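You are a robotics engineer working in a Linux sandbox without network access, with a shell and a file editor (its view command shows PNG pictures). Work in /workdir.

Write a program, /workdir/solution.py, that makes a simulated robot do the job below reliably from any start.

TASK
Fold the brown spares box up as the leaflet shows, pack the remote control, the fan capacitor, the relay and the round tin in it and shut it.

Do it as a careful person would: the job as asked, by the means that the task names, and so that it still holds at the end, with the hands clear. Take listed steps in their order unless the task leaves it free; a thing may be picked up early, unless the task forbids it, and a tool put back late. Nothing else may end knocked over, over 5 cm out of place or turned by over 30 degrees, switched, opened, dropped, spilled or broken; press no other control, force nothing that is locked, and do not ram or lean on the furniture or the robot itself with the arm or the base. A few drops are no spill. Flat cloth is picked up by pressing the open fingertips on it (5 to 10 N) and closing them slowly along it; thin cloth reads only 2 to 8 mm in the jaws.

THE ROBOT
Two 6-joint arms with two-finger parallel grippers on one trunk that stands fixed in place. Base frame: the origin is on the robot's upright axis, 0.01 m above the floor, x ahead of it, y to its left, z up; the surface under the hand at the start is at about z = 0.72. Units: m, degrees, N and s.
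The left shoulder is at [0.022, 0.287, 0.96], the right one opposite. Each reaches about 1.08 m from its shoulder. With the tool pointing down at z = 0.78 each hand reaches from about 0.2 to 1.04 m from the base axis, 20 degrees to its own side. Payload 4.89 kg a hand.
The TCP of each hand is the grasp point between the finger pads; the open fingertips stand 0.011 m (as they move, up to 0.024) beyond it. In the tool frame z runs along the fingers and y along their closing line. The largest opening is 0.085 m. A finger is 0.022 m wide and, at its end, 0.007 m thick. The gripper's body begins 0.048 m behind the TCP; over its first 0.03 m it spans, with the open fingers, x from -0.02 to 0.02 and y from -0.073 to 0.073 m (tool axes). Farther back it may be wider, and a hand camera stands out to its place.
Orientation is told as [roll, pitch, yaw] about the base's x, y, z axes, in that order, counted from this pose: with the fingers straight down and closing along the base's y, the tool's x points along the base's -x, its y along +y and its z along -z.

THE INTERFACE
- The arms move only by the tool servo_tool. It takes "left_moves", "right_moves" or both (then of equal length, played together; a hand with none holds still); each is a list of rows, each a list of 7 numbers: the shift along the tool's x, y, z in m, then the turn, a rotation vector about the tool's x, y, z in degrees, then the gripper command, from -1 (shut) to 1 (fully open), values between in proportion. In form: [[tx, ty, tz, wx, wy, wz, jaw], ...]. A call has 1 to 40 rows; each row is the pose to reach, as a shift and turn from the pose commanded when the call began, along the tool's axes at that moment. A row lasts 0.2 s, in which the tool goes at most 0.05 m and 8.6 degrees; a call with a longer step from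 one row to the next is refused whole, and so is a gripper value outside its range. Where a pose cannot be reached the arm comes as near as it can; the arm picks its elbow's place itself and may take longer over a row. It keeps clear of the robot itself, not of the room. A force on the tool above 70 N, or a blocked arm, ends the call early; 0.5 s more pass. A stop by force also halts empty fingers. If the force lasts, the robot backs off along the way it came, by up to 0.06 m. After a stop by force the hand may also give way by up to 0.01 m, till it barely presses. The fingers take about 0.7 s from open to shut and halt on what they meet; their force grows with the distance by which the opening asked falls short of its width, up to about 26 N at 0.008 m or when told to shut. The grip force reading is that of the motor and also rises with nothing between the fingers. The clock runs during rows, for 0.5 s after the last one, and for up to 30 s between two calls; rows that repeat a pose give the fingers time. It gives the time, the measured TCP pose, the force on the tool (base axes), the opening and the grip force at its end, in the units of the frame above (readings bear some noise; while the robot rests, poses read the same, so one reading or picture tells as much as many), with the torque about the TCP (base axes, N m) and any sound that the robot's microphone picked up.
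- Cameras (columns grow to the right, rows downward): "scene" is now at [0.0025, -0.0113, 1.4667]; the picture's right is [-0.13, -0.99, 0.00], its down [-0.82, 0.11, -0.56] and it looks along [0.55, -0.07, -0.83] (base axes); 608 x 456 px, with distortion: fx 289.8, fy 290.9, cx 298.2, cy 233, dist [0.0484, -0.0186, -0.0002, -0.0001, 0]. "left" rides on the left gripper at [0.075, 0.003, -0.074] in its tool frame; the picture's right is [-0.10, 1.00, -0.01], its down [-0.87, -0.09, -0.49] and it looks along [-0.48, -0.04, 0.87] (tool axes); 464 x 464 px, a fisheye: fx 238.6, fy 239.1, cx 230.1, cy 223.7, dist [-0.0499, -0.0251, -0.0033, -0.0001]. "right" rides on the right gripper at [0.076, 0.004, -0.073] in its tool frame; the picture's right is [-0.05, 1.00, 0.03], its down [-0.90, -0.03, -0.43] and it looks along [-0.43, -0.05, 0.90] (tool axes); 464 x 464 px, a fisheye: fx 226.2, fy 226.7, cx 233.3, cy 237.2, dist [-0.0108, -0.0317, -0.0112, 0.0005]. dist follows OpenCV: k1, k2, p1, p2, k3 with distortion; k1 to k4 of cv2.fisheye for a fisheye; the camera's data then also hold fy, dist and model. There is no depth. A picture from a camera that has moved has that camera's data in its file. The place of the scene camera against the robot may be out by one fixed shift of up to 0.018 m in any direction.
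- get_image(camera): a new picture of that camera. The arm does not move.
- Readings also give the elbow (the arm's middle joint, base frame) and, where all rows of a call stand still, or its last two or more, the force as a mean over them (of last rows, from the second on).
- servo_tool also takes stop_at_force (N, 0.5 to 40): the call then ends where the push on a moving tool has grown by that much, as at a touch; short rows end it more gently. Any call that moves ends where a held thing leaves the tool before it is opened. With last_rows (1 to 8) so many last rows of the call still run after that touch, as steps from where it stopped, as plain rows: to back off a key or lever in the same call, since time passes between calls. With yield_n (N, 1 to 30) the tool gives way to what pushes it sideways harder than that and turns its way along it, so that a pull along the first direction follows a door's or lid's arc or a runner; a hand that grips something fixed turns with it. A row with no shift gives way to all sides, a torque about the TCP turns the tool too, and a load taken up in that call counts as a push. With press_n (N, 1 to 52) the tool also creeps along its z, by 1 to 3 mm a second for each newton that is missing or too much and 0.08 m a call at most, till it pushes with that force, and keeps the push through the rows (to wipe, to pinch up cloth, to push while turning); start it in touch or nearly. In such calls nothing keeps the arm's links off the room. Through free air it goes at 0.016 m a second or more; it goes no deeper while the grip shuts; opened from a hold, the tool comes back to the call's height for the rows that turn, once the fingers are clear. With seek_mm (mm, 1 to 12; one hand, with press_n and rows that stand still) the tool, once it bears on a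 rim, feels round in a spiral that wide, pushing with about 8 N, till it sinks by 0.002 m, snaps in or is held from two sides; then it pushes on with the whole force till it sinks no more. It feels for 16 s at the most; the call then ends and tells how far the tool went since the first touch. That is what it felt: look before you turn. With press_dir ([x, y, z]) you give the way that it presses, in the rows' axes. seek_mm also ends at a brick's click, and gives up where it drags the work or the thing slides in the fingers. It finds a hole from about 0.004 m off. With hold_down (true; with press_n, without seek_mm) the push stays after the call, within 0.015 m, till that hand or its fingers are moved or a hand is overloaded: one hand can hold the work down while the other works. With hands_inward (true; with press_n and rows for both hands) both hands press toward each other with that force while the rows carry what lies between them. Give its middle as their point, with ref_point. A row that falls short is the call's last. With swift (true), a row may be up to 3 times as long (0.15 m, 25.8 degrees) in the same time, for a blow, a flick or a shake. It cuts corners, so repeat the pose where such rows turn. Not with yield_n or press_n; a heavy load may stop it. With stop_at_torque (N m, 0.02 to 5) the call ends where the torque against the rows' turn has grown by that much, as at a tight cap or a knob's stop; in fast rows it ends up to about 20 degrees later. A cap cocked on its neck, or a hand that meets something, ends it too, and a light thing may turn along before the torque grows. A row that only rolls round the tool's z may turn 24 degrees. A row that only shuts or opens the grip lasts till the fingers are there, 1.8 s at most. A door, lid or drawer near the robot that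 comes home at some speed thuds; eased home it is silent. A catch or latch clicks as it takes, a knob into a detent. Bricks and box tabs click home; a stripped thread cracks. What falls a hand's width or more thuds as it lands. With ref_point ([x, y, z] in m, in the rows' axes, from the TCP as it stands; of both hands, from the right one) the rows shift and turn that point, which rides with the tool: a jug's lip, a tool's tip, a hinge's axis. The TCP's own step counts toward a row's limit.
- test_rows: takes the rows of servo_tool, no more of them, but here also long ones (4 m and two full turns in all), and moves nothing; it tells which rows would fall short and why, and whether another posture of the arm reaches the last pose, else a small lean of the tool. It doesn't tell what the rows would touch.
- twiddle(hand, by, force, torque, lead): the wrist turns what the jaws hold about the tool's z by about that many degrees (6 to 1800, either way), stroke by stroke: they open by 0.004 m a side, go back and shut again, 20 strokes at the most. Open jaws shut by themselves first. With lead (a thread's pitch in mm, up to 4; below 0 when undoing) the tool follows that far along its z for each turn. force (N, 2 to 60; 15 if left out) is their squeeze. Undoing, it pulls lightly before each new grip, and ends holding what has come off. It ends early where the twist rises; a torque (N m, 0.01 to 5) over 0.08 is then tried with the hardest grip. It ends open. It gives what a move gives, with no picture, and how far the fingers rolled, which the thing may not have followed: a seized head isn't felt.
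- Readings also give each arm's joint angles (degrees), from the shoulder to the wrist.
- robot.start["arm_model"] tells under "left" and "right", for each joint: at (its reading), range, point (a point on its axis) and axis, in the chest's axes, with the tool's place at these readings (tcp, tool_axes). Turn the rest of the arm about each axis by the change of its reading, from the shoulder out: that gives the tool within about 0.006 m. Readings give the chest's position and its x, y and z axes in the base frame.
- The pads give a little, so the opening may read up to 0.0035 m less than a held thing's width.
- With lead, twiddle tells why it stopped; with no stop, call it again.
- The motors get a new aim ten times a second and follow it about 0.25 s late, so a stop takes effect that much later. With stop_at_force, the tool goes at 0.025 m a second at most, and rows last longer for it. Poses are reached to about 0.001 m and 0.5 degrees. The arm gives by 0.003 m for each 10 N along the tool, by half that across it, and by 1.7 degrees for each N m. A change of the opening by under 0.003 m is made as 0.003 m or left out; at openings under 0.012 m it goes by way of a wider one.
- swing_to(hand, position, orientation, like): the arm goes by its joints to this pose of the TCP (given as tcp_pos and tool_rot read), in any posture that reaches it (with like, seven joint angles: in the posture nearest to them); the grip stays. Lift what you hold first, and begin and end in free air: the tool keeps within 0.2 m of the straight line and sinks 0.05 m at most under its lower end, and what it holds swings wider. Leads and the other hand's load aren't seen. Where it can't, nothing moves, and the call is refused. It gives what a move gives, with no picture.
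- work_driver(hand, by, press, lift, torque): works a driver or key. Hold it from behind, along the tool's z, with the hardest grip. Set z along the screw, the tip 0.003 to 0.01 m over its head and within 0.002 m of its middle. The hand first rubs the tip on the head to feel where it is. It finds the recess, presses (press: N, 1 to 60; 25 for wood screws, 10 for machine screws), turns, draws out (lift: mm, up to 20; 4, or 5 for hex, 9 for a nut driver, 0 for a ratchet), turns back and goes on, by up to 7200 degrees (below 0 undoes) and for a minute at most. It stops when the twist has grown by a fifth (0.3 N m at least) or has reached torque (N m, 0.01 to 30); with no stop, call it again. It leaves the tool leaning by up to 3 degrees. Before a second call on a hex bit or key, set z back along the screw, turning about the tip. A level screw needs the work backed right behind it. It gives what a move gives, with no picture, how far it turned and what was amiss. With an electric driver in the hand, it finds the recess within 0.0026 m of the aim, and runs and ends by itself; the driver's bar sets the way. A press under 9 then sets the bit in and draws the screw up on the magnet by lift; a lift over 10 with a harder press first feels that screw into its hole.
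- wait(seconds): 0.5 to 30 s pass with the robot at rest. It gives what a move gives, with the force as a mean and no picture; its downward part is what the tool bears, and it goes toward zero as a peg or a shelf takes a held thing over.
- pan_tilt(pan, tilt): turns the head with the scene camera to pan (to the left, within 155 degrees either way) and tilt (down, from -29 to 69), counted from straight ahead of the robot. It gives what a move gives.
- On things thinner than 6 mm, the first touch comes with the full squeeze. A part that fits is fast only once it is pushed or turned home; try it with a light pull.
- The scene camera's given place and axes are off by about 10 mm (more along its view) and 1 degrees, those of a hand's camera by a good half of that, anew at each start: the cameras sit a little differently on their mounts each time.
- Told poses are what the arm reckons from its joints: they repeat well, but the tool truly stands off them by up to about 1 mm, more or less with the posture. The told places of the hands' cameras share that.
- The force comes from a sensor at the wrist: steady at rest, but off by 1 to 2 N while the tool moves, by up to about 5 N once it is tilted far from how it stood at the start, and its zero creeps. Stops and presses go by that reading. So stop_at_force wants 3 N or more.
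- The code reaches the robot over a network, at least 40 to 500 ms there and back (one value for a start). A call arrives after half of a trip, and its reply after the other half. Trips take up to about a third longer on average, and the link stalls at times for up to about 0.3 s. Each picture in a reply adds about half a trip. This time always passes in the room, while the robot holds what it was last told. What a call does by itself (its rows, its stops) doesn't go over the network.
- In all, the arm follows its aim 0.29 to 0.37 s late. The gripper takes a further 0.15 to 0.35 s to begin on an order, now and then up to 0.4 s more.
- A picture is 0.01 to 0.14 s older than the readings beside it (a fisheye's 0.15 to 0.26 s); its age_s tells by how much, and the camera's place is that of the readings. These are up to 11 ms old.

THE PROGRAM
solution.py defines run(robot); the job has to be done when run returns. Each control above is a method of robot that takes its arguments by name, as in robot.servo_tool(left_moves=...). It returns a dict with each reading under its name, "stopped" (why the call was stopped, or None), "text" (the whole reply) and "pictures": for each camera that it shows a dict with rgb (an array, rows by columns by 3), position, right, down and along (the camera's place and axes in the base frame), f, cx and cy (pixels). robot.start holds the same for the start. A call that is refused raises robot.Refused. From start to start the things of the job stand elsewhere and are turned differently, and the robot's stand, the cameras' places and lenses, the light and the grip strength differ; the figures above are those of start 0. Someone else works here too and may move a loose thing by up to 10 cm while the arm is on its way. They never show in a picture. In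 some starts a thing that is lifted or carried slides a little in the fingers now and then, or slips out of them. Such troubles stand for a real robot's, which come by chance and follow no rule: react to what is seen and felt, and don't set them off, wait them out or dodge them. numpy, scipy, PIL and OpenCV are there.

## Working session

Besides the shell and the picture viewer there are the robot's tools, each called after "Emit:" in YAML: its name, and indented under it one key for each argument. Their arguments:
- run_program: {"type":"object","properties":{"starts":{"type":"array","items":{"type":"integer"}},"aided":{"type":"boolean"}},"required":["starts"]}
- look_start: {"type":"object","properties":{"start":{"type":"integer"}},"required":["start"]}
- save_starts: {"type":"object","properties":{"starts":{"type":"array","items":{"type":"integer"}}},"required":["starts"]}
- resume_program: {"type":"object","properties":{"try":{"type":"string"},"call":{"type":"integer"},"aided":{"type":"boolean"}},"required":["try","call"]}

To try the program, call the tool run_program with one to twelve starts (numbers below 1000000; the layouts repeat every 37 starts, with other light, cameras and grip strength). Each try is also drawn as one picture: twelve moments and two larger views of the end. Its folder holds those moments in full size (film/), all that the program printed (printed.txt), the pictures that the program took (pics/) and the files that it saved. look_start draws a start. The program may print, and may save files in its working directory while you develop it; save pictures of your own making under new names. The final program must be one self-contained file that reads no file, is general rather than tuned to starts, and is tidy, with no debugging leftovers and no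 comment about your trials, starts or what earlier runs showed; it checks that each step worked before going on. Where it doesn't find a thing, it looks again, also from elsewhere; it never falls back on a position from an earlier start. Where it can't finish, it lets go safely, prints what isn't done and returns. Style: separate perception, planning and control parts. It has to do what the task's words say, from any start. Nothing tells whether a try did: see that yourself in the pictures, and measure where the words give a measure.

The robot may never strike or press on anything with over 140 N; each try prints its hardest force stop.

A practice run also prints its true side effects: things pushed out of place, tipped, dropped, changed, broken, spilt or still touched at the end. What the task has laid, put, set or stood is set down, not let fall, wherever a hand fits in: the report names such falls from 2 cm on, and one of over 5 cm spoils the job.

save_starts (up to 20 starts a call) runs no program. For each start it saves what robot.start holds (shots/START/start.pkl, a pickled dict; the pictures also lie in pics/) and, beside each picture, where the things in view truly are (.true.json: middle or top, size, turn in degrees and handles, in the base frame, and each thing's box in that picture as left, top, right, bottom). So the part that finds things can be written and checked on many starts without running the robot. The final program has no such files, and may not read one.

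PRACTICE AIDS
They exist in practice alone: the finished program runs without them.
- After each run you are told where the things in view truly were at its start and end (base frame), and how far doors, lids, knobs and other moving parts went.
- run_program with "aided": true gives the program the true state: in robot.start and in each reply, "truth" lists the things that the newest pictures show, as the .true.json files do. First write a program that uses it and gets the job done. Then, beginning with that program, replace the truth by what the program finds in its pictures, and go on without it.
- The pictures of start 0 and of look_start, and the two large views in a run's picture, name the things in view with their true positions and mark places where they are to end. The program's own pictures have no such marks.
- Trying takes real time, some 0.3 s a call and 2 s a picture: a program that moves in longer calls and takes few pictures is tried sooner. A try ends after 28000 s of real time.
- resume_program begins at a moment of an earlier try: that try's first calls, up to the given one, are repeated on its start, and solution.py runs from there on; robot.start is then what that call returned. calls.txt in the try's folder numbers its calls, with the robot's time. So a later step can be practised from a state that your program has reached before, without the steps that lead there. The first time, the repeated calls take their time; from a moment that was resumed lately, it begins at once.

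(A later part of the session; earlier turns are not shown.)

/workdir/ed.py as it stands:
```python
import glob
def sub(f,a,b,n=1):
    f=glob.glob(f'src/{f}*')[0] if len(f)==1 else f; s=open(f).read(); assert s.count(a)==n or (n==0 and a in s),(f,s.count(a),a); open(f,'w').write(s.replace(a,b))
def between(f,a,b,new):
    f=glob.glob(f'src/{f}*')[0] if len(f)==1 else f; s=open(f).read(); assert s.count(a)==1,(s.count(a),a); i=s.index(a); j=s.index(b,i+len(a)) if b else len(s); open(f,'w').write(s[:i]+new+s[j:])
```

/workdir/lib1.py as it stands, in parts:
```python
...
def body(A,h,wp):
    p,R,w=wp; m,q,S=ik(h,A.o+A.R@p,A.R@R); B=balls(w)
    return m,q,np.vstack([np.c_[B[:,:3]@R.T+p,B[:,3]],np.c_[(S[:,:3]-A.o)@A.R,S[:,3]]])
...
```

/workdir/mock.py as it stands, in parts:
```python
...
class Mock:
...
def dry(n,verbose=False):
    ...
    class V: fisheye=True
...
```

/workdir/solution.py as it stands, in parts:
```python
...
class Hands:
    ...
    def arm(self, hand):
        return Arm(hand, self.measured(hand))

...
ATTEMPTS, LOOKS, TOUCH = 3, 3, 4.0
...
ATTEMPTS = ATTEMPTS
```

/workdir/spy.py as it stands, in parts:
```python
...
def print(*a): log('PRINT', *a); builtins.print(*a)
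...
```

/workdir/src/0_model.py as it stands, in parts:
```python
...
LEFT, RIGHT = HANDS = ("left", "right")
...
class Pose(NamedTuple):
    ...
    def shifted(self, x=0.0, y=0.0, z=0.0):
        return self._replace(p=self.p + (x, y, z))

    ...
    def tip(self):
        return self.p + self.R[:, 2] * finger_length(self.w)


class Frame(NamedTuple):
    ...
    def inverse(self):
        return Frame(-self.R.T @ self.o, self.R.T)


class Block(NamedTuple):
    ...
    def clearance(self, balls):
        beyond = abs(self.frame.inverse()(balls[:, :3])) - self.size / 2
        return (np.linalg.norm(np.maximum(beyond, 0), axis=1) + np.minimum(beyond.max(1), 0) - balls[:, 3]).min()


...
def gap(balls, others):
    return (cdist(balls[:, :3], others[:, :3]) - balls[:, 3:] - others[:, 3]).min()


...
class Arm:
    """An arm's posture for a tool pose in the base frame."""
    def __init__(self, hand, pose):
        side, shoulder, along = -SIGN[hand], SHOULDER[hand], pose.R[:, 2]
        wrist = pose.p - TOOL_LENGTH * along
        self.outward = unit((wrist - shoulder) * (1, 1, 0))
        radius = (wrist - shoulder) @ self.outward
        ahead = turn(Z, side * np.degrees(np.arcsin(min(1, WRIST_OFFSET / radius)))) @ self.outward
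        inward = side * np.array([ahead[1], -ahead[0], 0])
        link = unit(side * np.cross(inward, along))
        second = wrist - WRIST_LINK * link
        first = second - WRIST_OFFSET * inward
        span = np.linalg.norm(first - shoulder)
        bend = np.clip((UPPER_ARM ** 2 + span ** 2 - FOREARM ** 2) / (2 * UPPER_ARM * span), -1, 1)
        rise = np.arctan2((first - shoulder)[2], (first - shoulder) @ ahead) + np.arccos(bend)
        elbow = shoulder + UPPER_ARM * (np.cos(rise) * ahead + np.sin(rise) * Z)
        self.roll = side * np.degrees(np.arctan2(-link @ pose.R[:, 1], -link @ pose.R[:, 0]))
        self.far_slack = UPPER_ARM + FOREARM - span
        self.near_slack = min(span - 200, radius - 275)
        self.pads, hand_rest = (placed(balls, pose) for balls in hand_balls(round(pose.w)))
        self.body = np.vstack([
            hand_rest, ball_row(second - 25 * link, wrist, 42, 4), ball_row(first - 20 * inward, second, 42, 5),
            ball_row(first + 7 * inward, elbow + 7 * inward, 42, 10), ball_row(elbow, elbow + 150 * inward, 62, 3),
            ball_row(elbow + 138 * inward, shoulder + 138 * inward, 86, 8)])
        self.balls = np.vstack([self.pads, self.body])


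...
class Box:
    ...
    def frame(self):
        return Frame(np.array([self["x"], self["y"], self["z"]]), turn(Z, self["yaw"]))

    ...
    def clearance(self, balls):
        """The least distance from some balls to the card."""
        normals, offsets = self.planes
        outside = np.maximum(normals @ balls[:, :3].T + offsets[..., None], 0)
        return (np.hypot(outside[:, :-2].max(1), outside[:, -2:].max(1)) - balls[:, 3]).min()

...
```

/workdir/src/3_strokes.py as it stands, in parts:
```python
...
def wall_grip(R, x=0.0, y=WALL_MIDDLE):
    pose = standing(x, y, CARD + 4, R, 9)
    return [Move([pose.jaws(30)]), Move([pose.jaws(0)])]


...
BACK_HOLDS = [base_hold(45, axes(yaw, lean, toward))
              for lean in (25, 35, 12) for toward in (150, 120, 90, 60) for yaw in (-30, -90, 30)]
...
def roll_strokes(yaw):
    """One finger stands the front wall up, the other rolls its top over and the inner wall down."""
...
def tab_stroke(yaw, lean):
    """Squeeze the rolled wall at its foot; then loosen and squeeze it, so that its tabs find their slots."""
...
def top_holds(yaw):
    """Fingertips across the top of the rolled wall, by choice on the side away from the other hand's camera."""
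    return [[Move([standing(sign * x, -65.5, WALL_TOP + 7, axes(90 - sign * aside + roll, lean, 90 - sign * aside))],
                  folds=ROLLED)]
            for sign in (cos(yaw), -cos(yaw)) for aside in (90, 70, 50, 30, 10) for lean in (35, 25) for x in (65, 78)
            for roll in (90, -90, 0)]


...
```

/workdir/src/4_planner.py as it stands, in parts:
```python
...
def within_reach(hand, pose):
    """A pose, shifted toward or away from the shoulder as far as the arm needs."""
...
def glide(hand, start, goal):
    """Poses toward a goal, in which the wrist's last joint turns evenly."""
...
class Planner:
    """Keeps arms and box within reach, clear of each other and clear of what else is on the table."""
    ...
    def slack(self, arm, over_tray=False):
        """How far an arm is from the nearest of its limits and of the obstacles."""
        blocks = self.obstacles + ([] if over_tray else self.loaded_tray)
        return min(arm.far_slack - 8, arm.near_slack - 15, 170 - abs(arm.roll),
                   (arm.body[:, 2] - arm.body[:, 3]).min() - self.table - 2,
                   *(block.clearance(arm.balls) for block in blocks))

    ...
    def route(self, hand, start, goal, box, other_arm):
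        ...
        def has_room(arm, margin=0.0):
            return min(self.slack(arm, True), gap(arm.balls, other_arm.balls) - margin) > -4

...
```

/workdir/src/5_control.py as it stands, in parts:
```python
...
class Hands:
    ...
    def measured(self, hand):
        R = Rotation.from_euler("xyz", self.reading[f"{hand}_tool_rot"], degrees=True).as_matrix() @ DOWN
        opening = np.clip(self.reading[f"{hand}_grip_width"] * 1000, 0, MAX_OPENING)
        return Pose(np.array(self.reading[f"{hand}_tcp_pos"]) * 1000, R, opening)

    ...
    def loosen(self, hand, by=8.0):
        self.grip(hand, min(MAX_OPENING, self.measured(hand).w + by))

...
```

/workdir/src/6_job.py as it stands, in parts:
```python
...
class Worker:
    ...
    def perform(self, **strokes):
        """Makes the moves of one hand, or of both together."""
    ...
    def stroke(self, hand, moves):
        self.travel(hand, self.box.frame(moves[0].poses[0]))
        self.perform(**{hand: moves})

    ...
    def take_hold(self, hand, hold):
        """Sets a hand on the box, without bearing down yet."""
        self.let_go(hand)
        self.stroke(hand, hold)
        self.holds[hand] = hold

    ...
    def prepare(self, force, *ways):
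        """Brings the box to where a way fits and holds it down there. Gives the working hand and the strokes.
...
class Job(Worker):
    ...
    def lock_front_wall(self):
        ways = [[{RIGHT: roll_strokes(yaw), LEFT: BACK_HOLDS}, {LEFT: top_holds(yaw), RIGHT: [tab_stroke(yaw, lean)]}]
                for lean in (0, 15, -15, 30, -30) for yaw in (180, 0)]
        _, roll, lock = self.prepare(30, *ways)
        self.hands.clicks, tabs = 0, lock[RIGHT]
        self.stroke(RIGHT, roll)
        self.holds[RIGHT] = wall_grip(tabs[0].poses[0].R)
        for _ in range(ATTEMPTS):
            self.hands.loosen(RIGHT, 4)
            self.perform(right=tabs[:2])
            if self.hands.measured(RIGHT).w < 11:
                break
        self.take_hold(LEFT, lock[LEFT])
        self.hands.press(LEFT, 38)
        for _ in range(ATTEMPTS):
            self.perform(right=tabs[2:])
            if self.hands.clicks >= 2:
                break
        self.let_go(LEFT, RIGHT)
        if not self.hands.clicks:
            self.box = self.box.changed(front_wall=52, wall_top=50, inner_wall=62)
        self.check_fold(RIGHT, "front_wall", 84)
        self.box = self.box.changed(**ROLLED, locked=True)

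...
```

```bash
cd /workdir && cat > t13.py <<'E'
from mock import *
rt=Planner.route; ch=Planner.choose; inside=[0]; cnt=[0]
def route(self,hand,start,goal,box,other):
    r=rt(self,hand,start,goal,box,other)
    if not inside[0] and not r:
        def D(p):
            a=Arm(hand,p); G=cdist(a.body[:,:3],other.body[:,:3])-a.body[:,3:]-other.body[:,3]; i,j=np.unravel_index(G.argmin(),G.shape)
            N=lambda i:['links','palm','body','cam','conn','w3','w2','fore','elbow','upper'][np.searchsorted([44,47,54,57,60,64,69,79,82],i,'right')]
            return f"{V(box.frame.inverse()(p.tip))} slack{self.slack(a,True):.0f} roll{a.roll:.0f} gap{gap(a.balls,other.balls):.0f} {N(i)}/{N(j)} card{box.clearance(a.balls):.0f}"
        print(hand,'start',D(start),'\n  goal',D(goal),'other roll',round(other.roll))
        for z in (60,140,230):
            a,b=(within_reach(hand,e.shifted(z=z+max(0,self.table+80-e.tip[2]))) for e in (start,goal))
            for nm,P in (('up',glide(hand,start,a)),('across',glide(hand,a,b)),('down',glide(hand,goal,b))):
                print('   ',z,nm,D(min(P,key=lambda p:gap(Arm(hand,p).balls,other.balls))))
        cnt[0]+=1
        if cnt[0]>=int(sys.argv[2]): sys.exit()
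    return r
def choose(*a):
    inside[0]=1
    try: return ch(*a)
    finally: inside[0]=0
Planner.route=route; Planner.choose=choose
dry(int(sys.argv[1]))
E
(timeout 200 python3 t13.py 22 1 > a.out 2>&1 &  timeout 200 python3 t13.py 11 1 > b.out 2>&1; wait); cat a.out b.out; timeout 200 python3 t13.py 7 1
```

```text
left start (18.5 378.1 265.8) slack113 roll-57 gap5 upper/w3 card132 
  goal (0.0 45.0 11.5) slack31 roll-88 gap8 upper/w3 card-2 other roll -21
    60 up (18.5 378.1 280.8) slack113 roll-57 gap5 upper/w3 card132
    60 across (17.8 365.3 318.5) slack112 roll-58 gap5 upper/w3 card132
    60 down (0.0 45.0 25.8) slack33 roll-88 gap8 upper/w3 card12
    140 up (18.5 378.1 279.8) slack113 roll-57 gap5 upper/w3 card132
    140 across (17.8 365.3 398.5) slack112 roll-58 gap5 upper/w3 card132
    140 down (0.0 45.0 26.4) slack33 roll-88 gap8 upper/w3 card12
    230 up (18.5 378.1 280.1) slack113 roll-57 gap5 upper/w3 card132
    230 across (17.8 365.3 488.5) slack65 roll-58 gap5 upper/w3 card132
    230 down (0.0 45.0 26.4) slack33 roll-88 gap8 upper/w3 card12
left start (0.0 45.0 23.2) slack34 roll-75 gap-17 upper/w3 card15 
  goal (65.0 -65.5 66.9) slack85 roll85 gap25 links/cam card8 other roll -136
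    60 up (0.0 45.0 37.8) slack38 roll-75 gap-17 upper/w3 card29
    60 across (3.2 39.4 139.6) slack89 roll-67 gap-15 upper/w3 card114
    60 down (65.0 -65.5 140.0) slack85 roll85 gap20 upper/w3 card80
    140 up (0.0 45.0 37.2) slack38 roll-75 gap-17 upper/w3 card29
    140 across (3.2 39.4 219.6) slack89 roll-67 gap-15 upper/w3 card125
    140 down (65.0 -65.5 136.5) slack85 roll85 gap20 upper/w3 card77
    230 up (0.0 45.0 37.5) slack38 roll-75 gap-17 upper/w3 card29
    230 across (3.2 39.4 309.6) slack89 roll-67 gap-15 upper/w3 card125
    230 down (65.0 -65.5 138.4) slack85 roll85 gap20 upper/w3 card79
left start (65.0 -65.5 81.9) slack50 roll91 gap25 links/cam card23 
  goal (145.7 412.4 265.8) slack98 roll-72 gap8 upper/w2 card118 other roll -151
    60 up (65.0 -65.5 141.9) slack79 roll91 gap23 links/cam card82
    60 across (131.7 330.5 293.6) slack126 roll-44 gap6 upper/w3 card127
    60 down (145.7 412.4 280.8) slack98 roll-72 gap8 upper/w2 card118
    140 up (65.0 -65.5 151.9) slack79 roll91 gap20 links/cam card92
    140 across (131.7 330.5 373.6) slack126 roll-44 gap6 upper/w3 card127
    140 down (145.7 412.4 279.8) slack98 roll-72 gap8 upper/w2 card118
    230 up (65.0 -65.5 153.8) slack79 roll91 gap20 links/cam card94
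    230 across (131.7 330.5 463.6) slack104 roll-44 gap6 upper/w3 card127
    230 down (145.7 412.4 280.1) slack98 roll-72 gap8 upper/w2 card118
```

```bash
cd /workdir && cat > e.py <<'E'
from ed import *
sub('0','''        self.balls = np.vstack([self.pads, self.body])''','''        self.hand, self.balls = np.vstack([self.pads, hand_rest]), np.vstack([self.pads, self.body])''')
sub('4','''            return min(self.slack(arm, True), gap(arm.balls, other_arm.balls) - margin) > -4''',
'''            apart = min(gap(arm.body, other_arm.balls), gap(arm.hand, other_arm.balls) - margin)
            return min(self.slack(arm, True), apart) > -4''')
between('6','''        ways = [[{RIGHT: roll_strokes(yaw)''','''        self.take_hold(LEFT, lock[LEFT])''','''        def way(lean, yaw):
            tabs = tab_stroke(yaw, lean)
            return [{RIGHT: [roll + tabs[:2] for roll in roll_strokes(yaw)], LEFT: BACK_HOLDS},
                    {LEFT: top_holds(yaw), RIGHT: [tabs]}]

        _, roll, lock = self.prepare(30, *(way(lean, yaw) for lean in (0, 15, -15, 30, -30) for yaw in (180, 0)))
        self.hands.clicks, tabs = 0, lock[RIGHT]
        self.stroke(RIGHT, roll)
        self.holds[RIGHT] = wall_grip(tabs[0].poses[0].R)
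        for _ in range(ATTEMPTS):
            if self.hands.measured(RIGHT).w > 11:
                self.hands.loosen(RIGHT)
                self.perform(right=tabs[:2])
''')
E
python3 e.py; timeout 500 python3 mock.py 7 11 18 22 33 1 2>&1 | sed 's/\[1[3-6] [rl]:...:[3-6]\] *//g' | cut -c1-330
```

```text
7: [3 slide(0,0,-15)] [4 slide(0,0,0) gap-3] [5 slide(-0,-60,30)] T=957 calls=407 cpu=26
11: [2 slide(0,0,-30)] [4 slide(0,0,-15) gap-3] [5 slide(0,0,0)] [6 slide(0,0,15)] [8 slide(20,0,15)] [10 slide(20,-20,15)] [11 slide(20,-20,0)] [17 slide(20,-20,15)] T=1129 calls=492 cpu=32
22: [4 slide(0,0,15) gap-2] [5 slide(0,0,30) slide(0,0,15)] [6 slide(0,0,30)] [10 slide(0,0,45)] T=1007 calls=433 cpu=35
18: [2 slide(-0,20,-30) 12s] [3 slide(-0,20,-15)] [4 slide(-0,20,30) gap-3 18s] [5 slide(-0,20,15)] [10 slide(0,0,0)] [12 slide(0,0,30)] [13 slide(0,0,15) l:con:6] [14 slide(60,-20,15) r:cap:6] [17 slide(40,-20,15)] T=1119 calls=492 cpu=59
33: [5 slide(0,0,30)] [10 slide(0,0,0)] [17 slide(0,0,15)] T=916 calls=394 cpu=27
1: [2 slide(20,0,0)] [5 slide(0,0,-15)] [10 slide(0,0,0)] [17 slide(0,0,15)] T=956 calls=415 cpu=30
```

```bash
cd /workdir && python3 build.py && cat build.py | head -30
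```

```text
"""build.py final | build.py [last=N] [from=RUNPREFIX:STEP] [tries=N]"""
import sys,glob,base64,pickle,os
src=''.join(open(f).read() for f in sorted(glob.glob('src/*.py')))
if sys.argv[1:]==['final']: open('solution.py','w').write(src); sys.exit()
o=dict(a.split('=') for a in sys.argv[1:]); snap=None
if 'from' in o:
    exec(src+open('spy.py').read().replace('def print(','def _p(')); d,i=o['from'].split(':'); d=glob.glob(f'runs/{d}')[0]
    b=pickle.load(open(d+'/dev.pkl','rb'))['snaps'][int(i)]; snap=base64.b64encode(b); print(os.path.basename(d),'call',pickle.loads(b)['n'])
open('solution.py','w').write(src+open('spy.py').read()+(open(o['exp']).read() if 'exp' in o else '')+f"EXP_AT = {o.get('at',0)}\nSNAP = {snap!r}\nCHEAT = {o.get('cheat',0)}\nLAST = {o.get('last',99)}\nATTEMPTS = {o.get('tries','ATTEMPTS')}\n")
```

Emit:
run_program:
  starts: [26,7,1,2,3,21,5,6,8,9]
  aided: true

```text
start 26: the program ran to its end; ended at 962 s after 480 calls; force stops 0; side effects: none; picture: runs/061_start26/film.png
truly, at the start (base frame, m): brown spares box middle [0.527, 0.258, 0.733], turned -8.0 degrees; remote control middle [0.662, -0.234, 0.745], turned 153.0 degrees; brown spares box inside top [0.527, 0.26, 0.735], turned -8.0 degrees; fan capacitor middle [0.614, -0.138, 0.745], turned -26.0 degrees; relay middle [0.597, -0.21, 0.747], turned 162.0 degrees; round tin middle [0.566, -0.252, 0.744], turned -146.0 degrees; brown spares box right front ear middle [0.636, 0.145, 0.733], turned to -0.0 degrees (shut 90.0, open 0.0); brown spares box front wall middle [0.514, 0.161, 0.733], turned to -0.0 degrees (shut 90.0, open 0.0); blue picking tray middle [0.621, -0.207, 0.737], turned -30.0 degrees; brown spares box wall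 top middle [0.51, 0.131, 0.733], turned to -0.0 degrees (shut 90.0, open 0.0); brown spares box right side middle [0.649, 0.242, 0.733], turned to 0.0 degrees (shut 90.0, open 0.0); brown spares box inner wall middle [0.506, 0.102, 0.733], turned to -0.0 degrees (shut 90.0, open 0.0); box leaflet middle [0.835, 0.298, 0.864], turned -88.0 degrees; brown spares box right back ear middle [0.662, 0.338, 0.733], turned to 0.0 degrees (shut 90.0, open 0.0); brown spares box back wall middle [0.54, 0.355, 0.733], turned to -0.0 degrees (shut 90.0, open 0.0); brown spares box left front ear middle [0.392, 0.178, 0.733], turned to -0.0 degrees (shut 90.0, open 0.0)
truly, at the end (base frame, m): brown spares box middle [0.527, 0.252, 0.733], turned 7.0 degrees; remote control middle [0.525, 0.29, 0.744], turned -84.0 degrees; brown spares box inside top [0.527, 0.254, 0.735], turned 7.0 degrees; fan capacitor middle [0.47, 0.222, 0.744], turned 97.0 degrees; relay middle [0.537, 0.231, 0.746], turned -83.0 degrees; round tin middle [0.588, 0.236, 0.744], turned -93.0 degrees; blue shirt middle [0.733, 0.731, 0.78], its own corners (two of the hem, then the upper outer ends) [[0.747, 0.638, 0.739], [0.713, 0.741, 0.738], [0.867, 0.659, 0.748], [0.678, 0.659, 0.737]], the middle of its top edge [0.758, 0.844, 0.741], 12% lying open; blue picking tray middle [0.621, -0.207, 0.737], turned -30.0 degrees; washing basket middle [0.755, 0.741, 0.777], turned 4.0 degrees; brown spares box wall top middle [0.535, 0.184, 0.787], turned to 85.2 degrees (shut 90.0, open 0.0); brown spares box front wall middle [0.535, 0.181, 0.76], turned to 89.5 degrees (shut 90.0, open 0.0); brown spares box back wall middle [0.518, 0.325, 0.76], turned to 87.6 degrees (shut 90.0, open 0.0); brown spares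 box inner wall middle [0.535, 0.188, 0.761], turned to 94.0 degrees (shut 90.0, open 0.0); brown spares box lid flap middle [0.534, 0.193, 0.764], turned to 87.3 degrees (shut 90.0, open 0.0); brown spares box right back ear middle [0.586, 0.328, 0.76], turned to 89.5 degrees (shut 90.0, open 0.0); brown spares box left back ear middle [0.452, 0.312, 0.76], turned to 89.5 degrees (shut 90.0, open 0.0)
truly, parts that move: brown spares box right front ear turns from 90 (shut) to 0 (open) degrees: -0 at the start, -25.4 to 145.2 on the way, 89.6 at the end; brown spares box front wall turns from 90 (shut) to 0 (open) degrees: -0 at the start, -0 to 92.8 on the way, 89.5 at the end; brown spares box wall top turns from 90 (shut) to 0 (open) degrees: -0 at the start, -0.7 to 90.9 on the way, 85.2 at the end; brown spares box right side turns from 90 (shut) to 0 (open) degrees: 0 at the start, 0 to 145.3 on the way, 89.3 at the end; brown spares box inner wall turns from 90 (shut) to 0 (open) degrees: -0 at the start, -0 to 120.9 on the way, 94 at the end; brown spares box right back ear turns from 90 (shut) to 0 (open) degrees: 0 at the start, -25.3 to 156.8 on the way, 89.5 at the end; brown spares box back wall turns from 90 (shut) to 0 (open) degrees: -0 at the start, -1.5 to 90.5 on the way, 87.6 at the end; brown spares box left front ear turns from 90 (shut) to 0 (open) degrees: -0 at the start, -25.8 to 145.9 on the way, 89.6 at the end

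start 7: the program ran to its end; ended at 1522 s after 600 calls; force stops 0; side effects: none; picture: runs/061_start7/film.png
truly, at the start (base frame, m): brown spares box middle [0.446, 0.588, 0.736], turned -2.0 degrees; remote control middle [0.433, 0.22, 0.747], turned 50.0 degrees; brown spares box inside top [0.446, 0.589, 0.737], turned -2.0 degrees; fan capacitor middle [0.355, 0.193, 0.748], turned 171.0 degrees; relay middle [0.401, 0.156, 0.75], turned 140.0 degrees; round tin middle [0.464, 0.102, 0.748], turned -6.0 degrees; blue picking tray middle [0.427, 0.185, 0.74], turned 64.0 degrees; brown spares box left side middle [0.323, 0.591, 0.736], turned to 0.0 degrees (shut 90.0, open 0.0); brown spares box front wall middle [0.443, 0.489, 0.736], turned to -0.0 degrees (shut 90.0, open 0.0); brown spares box left front ear middle [0.32, 0.494, 0.736], turned to -0.0 degrees (shut 90.0, open 0.0); brown spares box wall top middle [0.442, 0.46, 0.736], turned to -0.0 degrees (shut 90.0, open 0.0); brown spares box inner wall middle [0.442, 0.43, 0.736], turned to -0.0 degrees (shut 90.0, open 0.0); brown spares box back wall middle [0.449, 0.686, 0.736], turned to -0.0 degrees (shut 90.0, open 0.0); brown spares box left back ear middle [0.326, 0.689, 0.736], turned to 0.0 degrees (shut 90.0, open 0.0); brown spares box right side middle [0.569, 0.584, 0.736], turned to 0.0 degrees (shut 90.0, open 0.0); brown spares box right front ear middle [0.566, 0.487, 0.736], turned to -0.0 degrees (shut 90.0, open 0.0)
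truly, at the end (base frame, m): brown spares box middle [0.467, 0.546, 0.736], turned 14.0 degrees; remote control middle [0.458, 0.584, 0.746], turned 104.0 degrees; brown spares box inside top [0.466, 0.548, 0.737], turned 14.0 degrees; fan capacitor middle [0.428, 0.513, 0.747], turned -78.0 degrees; relay middle [0.47, 0.524, 0.749], turned 104.0 degrees; round tin middle [0.527, 0.537, 0.747], turned 38.0 degrees; blue picking tray middle [0.427, 0.185, 0.74], turned 64.0 degrees; blue shirt middle [0.702, 1.056, 0.782], its own corners (two of the hem, then the upper outer ends) [[0.705, 0.963, 0.743], [0.683, 1.068, 0.74], [0.826, 0.969, 0.75], [0.638, 0.991, 0.739]], the middle of its top edge [0.74, 1.165, 0.743], 12% lying open; brown spares box back wall middle [0.45, 0.617, 0.763], turned to 87.7 degrees (shut 90.0, open 0.0); brown spares box right back ear middle [0.516, 0.629, 0.763], turned to 89.6 degrees (shut 90.0, open 0.0); brown spares box left back ear middle [0.385, 0.597, 0.763], turned to 89.5 degrees (shut 90.0, open 0.0)
truly, parts that move: brown spares box left side turns from 90 (shut) to 0 (open) degrees: 0 at the start, 0 to 144.8 on the way, 89.7 at the end; brown spares box front wall turns from 90 (shut) to 0 (open) degrees: -0 at the start, -0 to 91.9 on the way, 89.5 at the end; brown spares box left front ear turns from 90 (shut) to 0 (open) degrees: -0 at the start, -23.8 to 143.5 on the way, 89.6 at the end; brown spares box wall top turns from 90 (shut) to 0 (open) degrees: -0 at the start, -0 to 90.7 on the way, 85.3 at the end; brown spares box inner wall turns from 90 (shut) to 0 (open) degrees: -0 at the start, -0 to 121.3 on the way, 93.9 at the end; brown spares box back wall turns from 90 (shut) to 0 (open) degrees: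 -0 at the start, -1.4 to 90.5 on the way, 87.7 at the end; brown spares box left back ear turns from 90 (shut) to 0 (open) degrees: 0 at the start, -23.8 to 154.7 on the way, 89.5 at the end; brown spares box right side turns from 90 (shut) to 0 (open) degrees: 0 at the start, 0 to 145.6 on the way, 89.4 at the end
fold in the lid's left wing: the right hand has no free way

start 1: the program ran to its end; ended at 1276 s after 574 calls; force stops 0; side effects: none; picture: runs/061_start1/film.png
truly, at the start (base frame, m): brown spares box middle [0.484, 0.466, 0.731], turned -2.0 degrees; remote control middle [0.447, 0.152, 0.742], turned 162.0 degrees; brown spares box inside top [0.485, 0.468, 0.733], turned -2.0 degrees; fan capacitor middle [0.537, 0.089, 0.744], turned 82.0 degrees; relay middle [0.529, 0.158, 0.746], turned 60.0 degrees; round tin middle [0.522, 0.218, 0.742], turned -110.0 degrees; brown spares box left back ear middle [0.365, 0.568, 0.731], turned to 0.0 degrees (shut 90.0, open 0.0); brown spares box left side middle [0.361, 0.471, 0.731], turned to 0.0 degrees (shut 90.0, open 0.0); blue picking tray middle [0.505, 0.161, 0.736], turned 172.0 degrees; brown spares box back wall middle [0.488, 0.564, 0.731], turned to -0.0 degrees (shut 90.0, open 0.0); brown spares box left lid wing middle [0.38, 0.665, 0.731], turned to 0.0 degrees (shut 90.0, open 0.0); brown spares box left front ear middle [0.358, 0.373, 0.731], turned to -0.0 degrees (shut 90.0, open 0.0); brown spares box lid middle [0.492, 0.657, 0.731], turned to 0.0 degrees (shut 90.0, open 0.0); brown spares box front wall middle [0.48, 0.368, 0.731], turned to -0.0 degrees (shut 90.0, open 0.0); brown spares box wall top middle [0.479, 0.338, 0.731], turned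 to -0.0 degrees (shut 90.0, open 0.0); brown spares box right back ear middle [0.611, 0.559, 0.731], turned to 0.0 degrees (shut 90.0, open 0.0)
truly, at the end (base frame, m): brown spares box middle [0.505, 0.465, 0.731], turned 12.0 degrees; remote control middle [0.493, 0.507, 0.741], turned -78.0 degrees; brown spares box inside top [0.505, 0.467, 0.733], turned 12.0 degrees; fan capacitor middle [0.45, 0.435, 0.743], turned 103.0 degrees; relay middle [0.507, 0.449, 0.745], turned 102.0 degrees; round tin middle [0.564, 0.461, 0.741], turned -68.0 degrees; blue picking tray middle [0.505, 0.16, 0.736], turned 172.0 degrees; brown spares box wall top middle [0.52, 0.398, 0.785], turned to 83.6 degrees (shut 90.0, open 0.0); brown spares box back wall middle [0.49, 0.536, 0.758], turned to 87.7 degrees (shut 90.0, open 0.0); brown spares box front wall middle [0.521, 0.395, 0.758], turned to 89.5 degrees (shut 90.0, open 0.0); brown spares box left back ear middle [0.425, 0.517, 0.758], turned to 89.6 degrees (shut 90.0, open 0.0); brown spares box right back ear middle [0.557, 0.546, 0.758], turned to 89.6 degrees (shut 90.0, open 0.0); brown spares box inner wall middle [0.519, 0.402, 0.759], turned to 95.6 degrees (shut 90.0, open 0.0); brown spares box lid flap middle [0.518, 0.406, 0.759], turned to 86.2 degrees (shut 90.0, open 0.0); brown spares box left side middle [0.411, 0.444, 0.758], turned to 89.5 degrees (shut 90.0, open 0.0); brown spares box left lid wing middle [0.416, 0.45, 0.763], turned to 94.1 degrees (shut 90.0, open 0.0)
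truly, parts that move: brown spares box left back ear turns from 90 (shut) to 0 (open) degrees: 0 at the start, -24.8 to 159.5 on the way, 89.6 at the end; brown spares box left side turns from 90 (shut) to 0 (open) degrees: 0 at the start, 0 to 145.1 on the way, 89.5 at the end; brown spares box back wall turns from 90 (shut) to 0 (open) degrees: -0 at the start, -1.6 to 90.5 on the way, 87.7 at the end; brown spares box left lid wing turns from 90 (shut) to 0 (open) degrees: 0 at the start, -0.2 to 160.3 on the way, 94.1 at the end; brown spares box left front ear turns from 90 (shut) to 0 (open) degrees: -0 at the start, -24.8 to 145.8 on the way, 89.6 at the end; brown spares box lid turns from 90 (shut) to 0 (open) degrees: 0 at the start, -0.6 to 93.6 on the way, 93.6 at the end; brown spares box front wall turns from 90 (shut) to 0 (open) degrees: -0 at the start, -0 to 92.3 on the way, 89.5 at the end; brown spares box wall top turns from 90 (shut) to 0 (open) degrees: -0 at the start, -0 to 90.1 on the way, 83.6 at the end
fold up the front wall: the box is not to be seen

start 2: the program ran to its end; ended at 1067 s after 475 calls; force stops 0; side effects: none; picture: runs/061_start2/film.png
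truly, at the start (base frame, m): brown spares box middle [0.725, 0.167, 0.731], turned -29.0 degrees; remote control middle [0.421, -0.116, 0.742], turned -32.0 degrees; brown spares box inside top [0.726, 0.168, 0.732], turned -29.0 degrees; fan capacitor middle [0.431, -0.015, 0.743], turned 144.0 degrees; relay middle [0.378, -0.048, 0.744], turned 25.0 degrees; round tin middle [0.346, -0.094, 0.742], turned -147.0 degrees; blue picking tray middle [0.409, -0.067, 0.736], turned -44.0 degrees; brown spares box left side middle [0.618, 0.227, 0.731], turned to 0.0 degrees (shut 90.0, open 0.0); brown spares box inner wall middle [0.648, 0.03, 0.731], turned to 0.0 degrees (shut 90.0, open 0.0); brown spares box left front ear middle [0.57, 0.142, 0.731], turned to -0.0 degrees (shut 90.0, open 0.0); brown spares box left back ear middle [0.666, 0.312, 0.731], turned to 0.0 degrees (shut 90.0, open 0.0); brown spares box wall top middle [0.662, 0.055, 0.731], turned to -0.0 degrees (shut 90.0, open 0.0); brown spares box front wall middle [0.677, 0.081, 0.731], turned to -0.0 degrees (shut 90.0, open 0.0); brown spares box back wall middle [0.773, 0.252, 0.731], turned to -0.0 degrees (shut 90.0, open 0.0); brown spares box left lid wing middle [0.723, 0.391, 0.731], turned to 0.0 degrees (shut 90.0, open 0.0); brown spares box right front ear middle [0.785, 0.021, 0.731], turned to -0.0 degrees (shut 90.0, open 0.0)
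truly, at the end (base frame, m): brown spares box middle [0.728, 0.163, 0.731], turned 15.0 degrees; remote control middle [0.717, 0.202, 0.741], turned -75.0 degrees; brown spares box inside top [0.728, 0.165, 0.732], turned 15.0 degrees; fan capacitor middle [0.672, 0.127, 0.742], turned 104.0 degrees; relay middle [0.729, 0.14, 0.743], turned 104.0 degrees; round tin middle [0.788, 0.154, 0.741], turned -119.0 degrees; blue picking tray middle [0.409, -0.067, 0.736], turned -44.0 degrees; brown spares box right back ear middle [0.776, 0.247, 0.758], turned to 89.5 degrees (shut 90.0, open 0.0); brown spares box left side middle [0.634, 0.139, 0.758], turned to 89.4 degrees (shut 90.0, open 0.0); brown spares box left lid wing middle [0.639, 0.144, 0.763], turned to 93.0 degrees (shut 90.0, open 0.0); brown spares box back wall middle [0.709, 0.234, 0.758], turned to 87.7 degrees (shut 90.0, open 0.0); brown spares box wall top middle [0.746, 0.097, 0.784], turned to 84.8 degrees (shut 90.0, open 0.0); brown spares box right lid wing middle [0.814, 0.19, 0.763], turned to 95.0 degrees (shut 90.0, open 0.0); blue shirt middle [1.174, 0.417, 0.777], its own corners (two of the hem, then the upper outer ends) [[1.122, 0.339, 0.737], [1.166, 0.437, 0.735], [1.225, 0.274, 0.745], [1.085, 0.4, 0.734]], the middle of its top edge [1.269, 0.483, 0.738], 12% lying open; brown spares box right side middle [0.822, 0.188, 0.758], turned to 89.4 degrees (shut 90.0, open 0.0); brown spares box front wall middle [0.746, 0.094, 0.758], turned to 89.5 degrees (shut 90.0, open 0.0)
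truly, parts that move: brown spares box left side turns from 90 (shut) to 0 (open) degrees: 0 at the start, 0 to 145 on the way, 89.4 at the end; brown spares box inner wall turns from 90 (shut) to 0 (open) degrees: 0 at the start, 0 to 121 on the way, 94.4 at the end; brown spares box left front ear turns from 90 (shut) to 0 (open) degrees: -0 at the start, -24.6 to 146 on the way, 89.6 at the end; brown spares box left back ear turns from 90 (shut) to 0 (open) degrees: 0 at the start, -24.6 to 157.8 on the way, 89.5 at the end; brown spares box wall top turns from 90 (shut) to 0 (open) degrees: -0 at the start, -0.4 to 90.4 on the way, 84.8 at the end; brown spares box front wall turns from 90 (shut) to 0 (open) degrees: -0 at the start, -0 to 92.9 on the way, 89.5 at the end; brown spares box back wall turns from 90 (shut) to 0 (open) degrees: -0 at the start, -1.6 to 90.5 on the way, 87.7 at the end; brown spares box left lid wing turns from 90 (shut) to 0 (open) degrees: 0 at the start, -0.2 to 158.2 on the way, 93 at the end

start 3: the program ran to its end; ended at 1050 s after 468 calls; force stops 0; side effects: none; picture: runs/061_start3/film.png
truly, at the start (base frame, m): brown spares box middle [0.702, 0.052, 0.729], turned -53.0 degrees; remote control middle [0.432, -0.231, 0.741], turned 27.0 degrees; brown spares box inside top [0.703, 0.053, 0.731], turned -53.0 degrees; fan capacitor middle [0.517, -0.301, 0.742], turned 17.0 degrees; relay middle [0.5, -0.163, 0.743], turned 100.0 degrees; round tin middle [0.511, -0.215, 0.74], turned -43.0 degrees; blue picking tray middle [0.474, -0.238, 0.734], turned -166.0 degrees; brown spares box left front ear middle [0.55, 0.093, 0.729], turned to -0.0 degrees (shut 90.0, open 0.0); brown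 spares box left side middle [0.628, 0.151, 0.729], turned to 0.0 degrees (shut 90.0, open 0.0); brown spares box front wall middle [0.623, -0.006, 0.729], turned to -0.0 degrees (shut 90.0, open 0.0); brown spares box wall top middle [0.599, -0.024, 0.729], turned to -0.0 degrees (shut 90.0, open 0.0); brown spares box inner wall middle [0.575, -0.041, 0.729], turned to -0.0 degrees (shut 90.0, open 0.0); brown spares box left back ear middle [0.707, 0.209, 0.729], turned to 0.0 degrees (shut 90.0, open 0.0); brown spares box back wall middle [0.781, 0.111, 0.729], turned to -0.0 degrees (shut 90.0, open 0.0); brown spares box right front ear middle [0.697, -0.104, 0.729], turned to -0.0 degrees (shut 90.0, open 0.0); brown spares box right side middle [0.775, -0.046, 0.729], turned to 0.0 degrees (shut 90.0, open 0.0)
truly, at the end (base frame, m): brown spares box middle [0.703, 0.048, 0.729], turned 7.0 degrees; remote control middle [0.699, 0.085, 0.74], turned 98.0 degrees; brown spares box inside top [0.703, 0.05, 0.731], turned 7.0 degrees; fan capacitor middle [0.65, 0.017, 0.741], turned 98.0 degrees; relay middle [0.704, 0.025, 0.742], turned 98.0 degrees; round tin middle [0.764, 0.032, 0.739], turned -20.0 degrees; blue picking tray middle [0.474, -0.238, 0.734], turned -166.0 degrees; blue shirt middle [1.171, 0.349, 0.775], its own corners (two of the hem, then the upper outer ends) [[1.115, 0.274, 0.737], [1.164, 0.37, 0.733], [1.213, 0.203, 0.744], [1.081, 0.338, 0.733]], the middle of its top edge [1.269, 0.409, 0.737], 12% lying open; brown spares box right back ear middle [0.761, 0.125, 0.756], turned to 89.6 degrees (shut 90.0, open 0.0); brown spares box left side middle [0.607, 0.036, 0.756], turned to 89.5 degrees (shut 90.0, open 0.0); washing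 basket middle [1.193, 0.34, 0.768], turned -42.0 degrees; brown spares box left lid wing middle [0.612, 0.041, 0.761], turned to 91.6 degrees (shut 90.0, open 0.0); brown spares box right lid wing middle [0.792, 0.064, 0.761], turned to 95.6 degrees (shut 90.0, open 0.0); brown spares box right side middle [0.799, 0.061, 0.756], turned to 89.5 degrees (shut 90.0, open 0.0); brown spares box back wall middle [0.694, 0.12, 0.756], turned to 87.7 degrees (shut 90.0, open 0.0); brown spares box lid middle [0.702, 0.055, 0.781], turned to 93.4 degrees (shut 90.0, open 0.0)
truly, parts that move: brown spares box left front ear turns from 90 (shut) to 0 (open) degrees: -0 at the start, -22.1 to 145.1 on the way, 89.6 at the end; brown spares box left side turns from 90 (shut) to 0 (open) degrees: 0 at the start, 0 to 144.1 on the way, 89.5 at the end; brown spares box front wall turns from 90 (shut) to 0 (open) degrees: -0 at the start, -0 to 92.9 on the way, 89.5 at the end; brown spares box wall top turns from 90 (shut) to 0 (open) degrees: -0 at the start, -0 to 89.5 on the way, 84.6 at the end; brown spares box inner wall turns from 90 (shut) to 0 (open) degrees: -0 at the start, -0 to 121.1 on the way, 94.6 at the end; brown spares box left back ear turns from 90 (shut) to 0 (open) degrees: 0 at the start, -22 to 158.1 on the way, 89.6 at the end; brown spares box back wall turns from 90 (shut) to 0 (open) degrees: -0 at the start, -1.6 to 90.5 on the way, 87.7 at the end; brown spares box right front ear turns from 90 (shut) to 0 (open) degrees: -0 at the start, -24.6 to 146.1 on the way, 89.6 at the end

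start 21: the program ran to its end; ended at 1039 s after 494 calls; force stops 0; side effects: none; picture: runs/061_start21/film.png
truly, at the start (base frame, m): brown spares box middle [0.67, 0.173, 0.736], turned -44.0 degrees; remote control middle [0.512, -0.183, 0.749], turned -14.0 degrees; brown spares box inside top [0.671, 0.174, 0.738], turned -44.0 degrees; fan capacitor middle [0.445, -0.089, 0.748], turned 167.0 degrees; relay middle [0.428, -0.156, 0.75], turned 106.0 degrees; round tin middle [0.406, -0.219, 0.748], turned 72.0 degrees; brown spares box left front ear middle [0.514, 0.189, 0.736], turned to -0.0 degrees (shut 90.0, open 0.0); blue picking tray middle [0.48, -0.162, 0.741], turned -13.0 degrees; brown spares box front wall middle [0.601, 0.103, 0.736], turned to -0.0 degrees (shut 90.0, open 0.0); brown spares box wall top middle [0.58, 0.081, 0.736], turned to -0.0 degrees (shut 90.0, open 0.0); brown spares box inner wall middle [0.56, 0.06, 0.736], turned to -0.0 degrees (shut 90.0, open 0.0); brown spares box left side middle [0.582, 0.259, 0.736], turned to -0.0 degrees (shut 90.0, open 0.0); box leaflet middle [0.901, -0.137, 0.868], turned -124.0 degrees; brown spares box right front ear middle [0.69, 0.017, 0.736], turned to -0.0 degrees (shut 90.0, open 0.0); brown spares box left back ear middle [0.651, 0.329, 0.736], turned to 0.0 degrees (shut 90.0, open 0.0); brown spares box back wall middle [0.739, 0.243, 0.736], turned to -0.0 degrees (shut 90.0, open 0.0)
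truly, at the end (base frame, m): brown spares box middle [0.685, 0.179, 0.736], turned 1.0 degrees; remote control middle [0.689, 0.217, 0.747], turned 90.0 degrees; brown spares box inside top [0.685, 0.181, 0.738], turned 1.0 degrees; fan capacitor middle [0.63, 0.156, 0.747], turned 89.0 degrees; relay middle [0.685, 0.156, 0.749], turned 91.0 degrees; round tin middle [0.744, 0.158, 0.747], turned 87.0 degrees; blue picking tray middle [0.48, -0.162, 0.741], turned -13.0 degrees; brown spares box right back ear middle [0.752, 0.248, 0.763], turned to 89.5 degrees (shut 90.0, open 0.0); brown spares box back wall middle [0.685, 0.252, 0.763], turned to 87.6 degrees (shut 90.0, open 0.0); brown spares box left side middle [0.589, 0.178, 0.763], turned to 89.3 degrees (shut 90.0, open 0.0); brown spares box left lid wing middle [0.595, 0.182, 0.77], turned to 94.8 degrees (shut 90.0, open 0.0); brown spares box right lid wing middle [0.776, 0.184, 0.77], turned to 93.0 degrees (shut 90.0, open 0.0); brown spares box right side middle [0.782, 0.18, 0.763], turned to 89.3 degrees (shut 90.0, open 0.0); blue shirt middle [1.209, 0.387, 0.783], its own corners (two of the hem, then the upper outer ends) [[1.154, 0.311, 0.742], [1.202, 0.408, 0.741], [1.254, 0.242, 0.751], [1.119, 0.374, 0.74]], the middle of its top edge [1.306, 0.449, 0.744], 12% lying open; brown spares box lid middle [0.685, 0.186, 0.789], turned to 92.3 degrees (shut 90.0, open 0.0); brown spares box wall top middle [0.686, 0.11, 0.79], turned to 84.9 degrees (shut 90.0, open 0.0)
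truly, parts that move: brown spares box left front ear turns from 90 (shut) to 0 (open) degrees: -0 at the start, -25.6 to 148.6 on the way, 89.6 at the end; brown spares box front wall turns from 90 (shut) to 0 (open) degrees: -0 at the start, -0 to 93 on the way, 89.5 at the end; brown spares box wall top turns from 90 (shut) to 0 (open) degrees: -0 at the start, -0 to 89.8 on the way, 84.9 at the end; brown spares box inner wall turns from 90 (shut) to 0 (open) degrees: -0 at the start, -0 to 121.3 on the way, 94.3 at the end; brown spares box left side turns from 90 (shut) to 0 (open) degrees: -0 at the start, -0 to 145.4 on the way, 89.3 at the end; brown spares box right front ear turns from 90 (shut) to 0 (open) degrees: -0 at the start, -23.4 to 146.6 on the way, 89.6 at the end; brown spares box left back ear turns from 90 (shut) to 0 (open) degrees: 0 at the start, -25.5 to 156.1 on the way, 89.5 at the end; brown spares box back wall turns from 90 (shut) to 0 (open) degrees: -0 at the start, -1.6 to 90.5 on the way, 87.6 at the end
pack the relay: the relay isn't where it was

start 5: the program ran to its end; ended at 997 s after 474 calls; force stops 0; side effects: none; picture: runs/061_start5/film.png
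truly, at the start (base frame, m): brown spares box middle [0.746, 0.113, 0.722], turned -48.0 degrees; remote control middle [0.403, -0.136, 0.734], turned 129.0 degrees; brown spares box inside top [0.747, 0.114, 0.724], turned -48.0 degrees; fan capacitor middle [0.431, -0.205, 0.735], turned 87.0 degrees; relay middle [0.505, -0.106, 0.736], turned -117.0 degrees; round tin middle [0.479, -0.152, 0.734], turned 23.0 degrees; brown spares box left side middle [0.663, 0.204, 0.722], turned to 0.0 degrees (shut 90.0, open 0.0); brown spares box left back ear middle [0.736, 0.27, 0.722], turned to 0.0 degrees (shut 90.0, open 0.0); brown spares box left front ear middle [0.591, 0.139, 0.722], turned to -0.0 degrees (shut 90.0, open 0.0); brown spares box back wall middle [0.819, 0.179, 0.722], turned to -0.0 degrees (shut 90.0, open 0.0); brown spares box left lid wing middle [0.815, 0.326, 0.722], turned to 0.0 degrees (shut 90.0, open 0.0); blue picking tray middle [0.438, -0.141, 0.727], turned 158.0 degrees; brown spares box front wall middle [0.673, 0.047, 0.722], turned to -0.0 degrees (shut 90.0, open 0.0); brown spares box wall top middle [0.651, 0.027, 0.722], turned to -0.0 degrees (shut 90.0, open 0.0); brown spares box lid middle [0.888, 0.241, 0.722], turned to 0.0 degrees (shut 90.0, open 0.0); brown spares box inner wall middle [0.629, 0.007, 0.722], turned to 0.0 degrees (shut 90.0, open 0.0)
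truly, at the end (base frame, m): brown spares box middle [0.749, 0.112, 0.722], turned 12.0 degrees; remote control middle [0.74, 0.15, 0.733], turned 103.0 degrees; brown spares box inside top [0.748, 0.114, 0.724], turned 12.0 degrees; fan capacitor middle [0.698, 0.08, 0.734], turned 102.0 degrees; relay middle [0.759, 0.091, 0.735], turned -78.0 degrees; round tin middle [0.809, 0.102, 0.733], turned 49.0 degrees; blue picking tray middle [0.438, -0.141, 0.727], turned 158.0 degrees; brown spares box right back ear middle [0.801, 0.193, 0.749], turned to 89.5 degrees (shut 90.0, open 0.0); brown spares box left side middle [0.654, 0.092, 0.749], turned to 89.3 degrees (shut 90.0, open 0.0); brown spares box left lid wing middle [0.659, 0.097, 0.755], turned to 92.4 degrees (shut 90.0, open 0.0); brown spares box right lid wing middle [0.836, 0.135, 0.755], turned to 96.0 degrees (shut 90.0, open 0.0); brown spares box right side middle [0.843, 0.132, 0.749], turned to 89.3 degrees (shut 90.0, open 0.0); brown spares box back wall middle [0.734, 0.183, 0.749], turned to 87.6 degrees (shut 90.0, open 0.0); brown spares box lid middle [0.747, 0.119, 0.775], turned to 92.4 degrees (shut 90.0, open 0.0); brown spares box wall top middle [0.763, 0.045, 0.776], turned to 84.5 degrees (shut 90.0, open 0.0); brown spares box left back ear middle [0.669, 0.165, 0.749], turned to 89.5 degrees (shut 90.0, open 0.0)
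truly, parts that move: brown spares box left side turns from 90 (shut) to 0 (open) degrees: 0 at the start, 0 to 145.5 on the way, 89.3 at the end; brown spares box left back ear turns from 90 (shut) to 0 (open) degrees: 0 at the start, -25.8 to 159.6 on the way, 89.5 at the end; brown spares box left front ear turns from 90 (shut) to 0 (open) degrees: -0 at the start, -25.9 to 145.7 on the way, 89.6 at the end; brown spares box back wall turns from 90 (shut) to 0 (open) degrees: -0 at the start, -1.7 to 90.5 on the way, 87.6 at the end; brown spares box left lid wing turns from 90 (shut) to 0 (open) degrees: 0 at the start, 0 to 157.1 on the way, 92.4 at the end; brown spares box front wall turns from 90 (shut) to 0 (open) degrees: -0 at the start, -0 to 92.8 on the way, 89.5 at the end; brown spares box wall top turns from 90 (shut) to 0 (open) degrees: -0 at the start, -0 to 89.7 on the way, 84.5 at the end; brown spares box lid turns from 90 (shut) to 0 (open) degrees: 0 at the start, -1.2 to 92.4 on the way, 92.4 at the end

start 6: the program ran to its end; ended at 1066 s after 511 calls; force stops 0; side effects: none; picture: runs/061_start6/film.png
truly, at the start (base frame, m): brown spares box middle [0.706, 0.164, 0.724], turned -34.0 degrees; remote control middle [0.39, -0.173, 0.736], turned -148.0 degrees; brown spares box inside top [0.707, 0.166, 0.726], turned -34.0 degrees; fan capacitor middle [0.477, -0.215, 0.737], turned -2.0 degrees; relay middle [0.457, -0.154, 0.737], turned -102.0 degrees; round tin middle [0.471, -0.098, 0.736], turned -61.0 degrees; brown spares box left back ear middle [0.658, 0.314, 0.724], turned to 0.0 degrees (shut 90.0, open 0.0); brown spares box left side middle [0.603, 0.233, 0.724], turned to -0.0 degrees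 (shut 90.0, open 0.0); brown spares box left lid wing middle [0.722, 0.388, 0.724], turned to 0.0 degrees (shut 90.0, open 0.0); brown spares box back wall middle [0.761, 0.246, 0.724], turned to -0.0 degrees (shut 90.0, open 0.0); brown spares box left front ear middle [0.549, 0.152, 0.724], turned to -0.0 degrees (shut 90.0, open 0.0); brown spares box lid middle [0.813, 0.323, 0.724], turned to -0.0 degrees (shut 90.0, open 0.0); brown spares box front wall middle [0.651, 0.083, 0.724], turned to -0.0 degrees (shut 90.0, open 0.0); blue picking tray middle [0.433, -0.169, 0.729], turned -174.0 degrees; brown spares box wall top middle [0.634, 0.058, 0.724], turned to -0.0 degrees (shut 90.0, open 0.0); brown spares box lid flap middle [0.862, 0.396, 0.724], turned to 0.0 degrees (shut 90.0, open 0.0)
truly, at the end (base frame, m): brown spares box middle [0.733, 0.17, 0.724], turned -4.0 degrees; remote control middle [0.739, 0.209, 0.734], turned -94.0 degrees; brown spares box inside top [0.733, 0.172, 0.726], turned -4.0 degrees; fan capacitor middle [0.676, 0.153, 0.736], turned 86.0 degrees; relay middle [0.737, 0.149, 0.736], turned -94.0 degrees; round tin middle [0.79, 0.144, 0.735], turned -49.0 degrees; blue picking tray middle [0.433, -0.169, 0.729], turned -174.0 degrees; brown spares box right back ear middle [0.805, 0.234, 0.751], turned to 89.5 degrees (shut 90.0, open 0.0); brown spares box back wall middle [0.738, 0.243, 0.751], turned to 87.6 degrees (shut 90.0, open 0.0); brown spares box left back ear middle [0.67, 0.243, 0.751], turned to 89.5 degrees (shut 90.0, open 0.0); brown spares box wall top middle [0.728, 0.102, 0.778], turned to 83.0 degrees (shut 90.0, open 0.0); brown spares box lid middle [0.733, 0.177, 0.777], turned to 92.2 degrees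 (shut 90.0, open 0.0); brown spares box left side middle [0.636, 0.177, 0.751], turned to 89.3 degrees (shut 90.0, open 0.0); brown spares box left lid wing middle [0.642, 0.18, 0.757], turned to 92.1 degrees (shut 90.0, open 0.0); brown spares box right lid wing middle [0.824, 0.168, 0.757], turned to 93.3 degrees (shut 90.0, open 0.0); brown spares box right side middle [0.829, 0.164, 0.751], turned to 89.3 degrees (shut 90.0, open 0.0)
truly, parts that move: brown spares box left back ear turns from 90 (shut) to 0 (open) degrees: 0 at the start, -24.9 to 159.2 on the way, 89.5 at the end; brown spares box left side turns from 90 (shut) to 0 (open) degrees: -0 at the start, -0 to 145.2 on the way, 89.3 at the end; brown spares box left lid wing turns from 90 (shut) to 0 (open) degrees: 0 at the start, 0 to 157.1 on the way, 92.1 at the end; brown spares box back wall turns from 90 (shut) to 0 (open) degrees: -0 at the start, -1.6 to 90.5 on the way, 87.6 at the end; brown spares box left front ear turns from 90 (shut) to 0 (open) degrees: -0 at the start, -24.9 to 145 on the way, 89.6 at the end; brown spares box lid turns from 90 (shut) to 0 (open) degrees: -0 at the start, -1.3 to 92.2 on the way, 92.2 at the end; brown spares box front wall turns from 90 (shut) to 0 (open) degrees: -0 at the start, -0 to 93 on the way, 89.5 at the end; brown spares box wall top turns from 90 (shut) to 0 (open) degrees: -0 at the start, -0.4 to 90.4 on the way, 83 at the end
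pack the fan capacitor: the fan capacitor isn't where it was

start 8: the program ran to its end; ended at 986 s after 474 calls; force stops 0; side effects: none; picture: runs/061_start8/film.png
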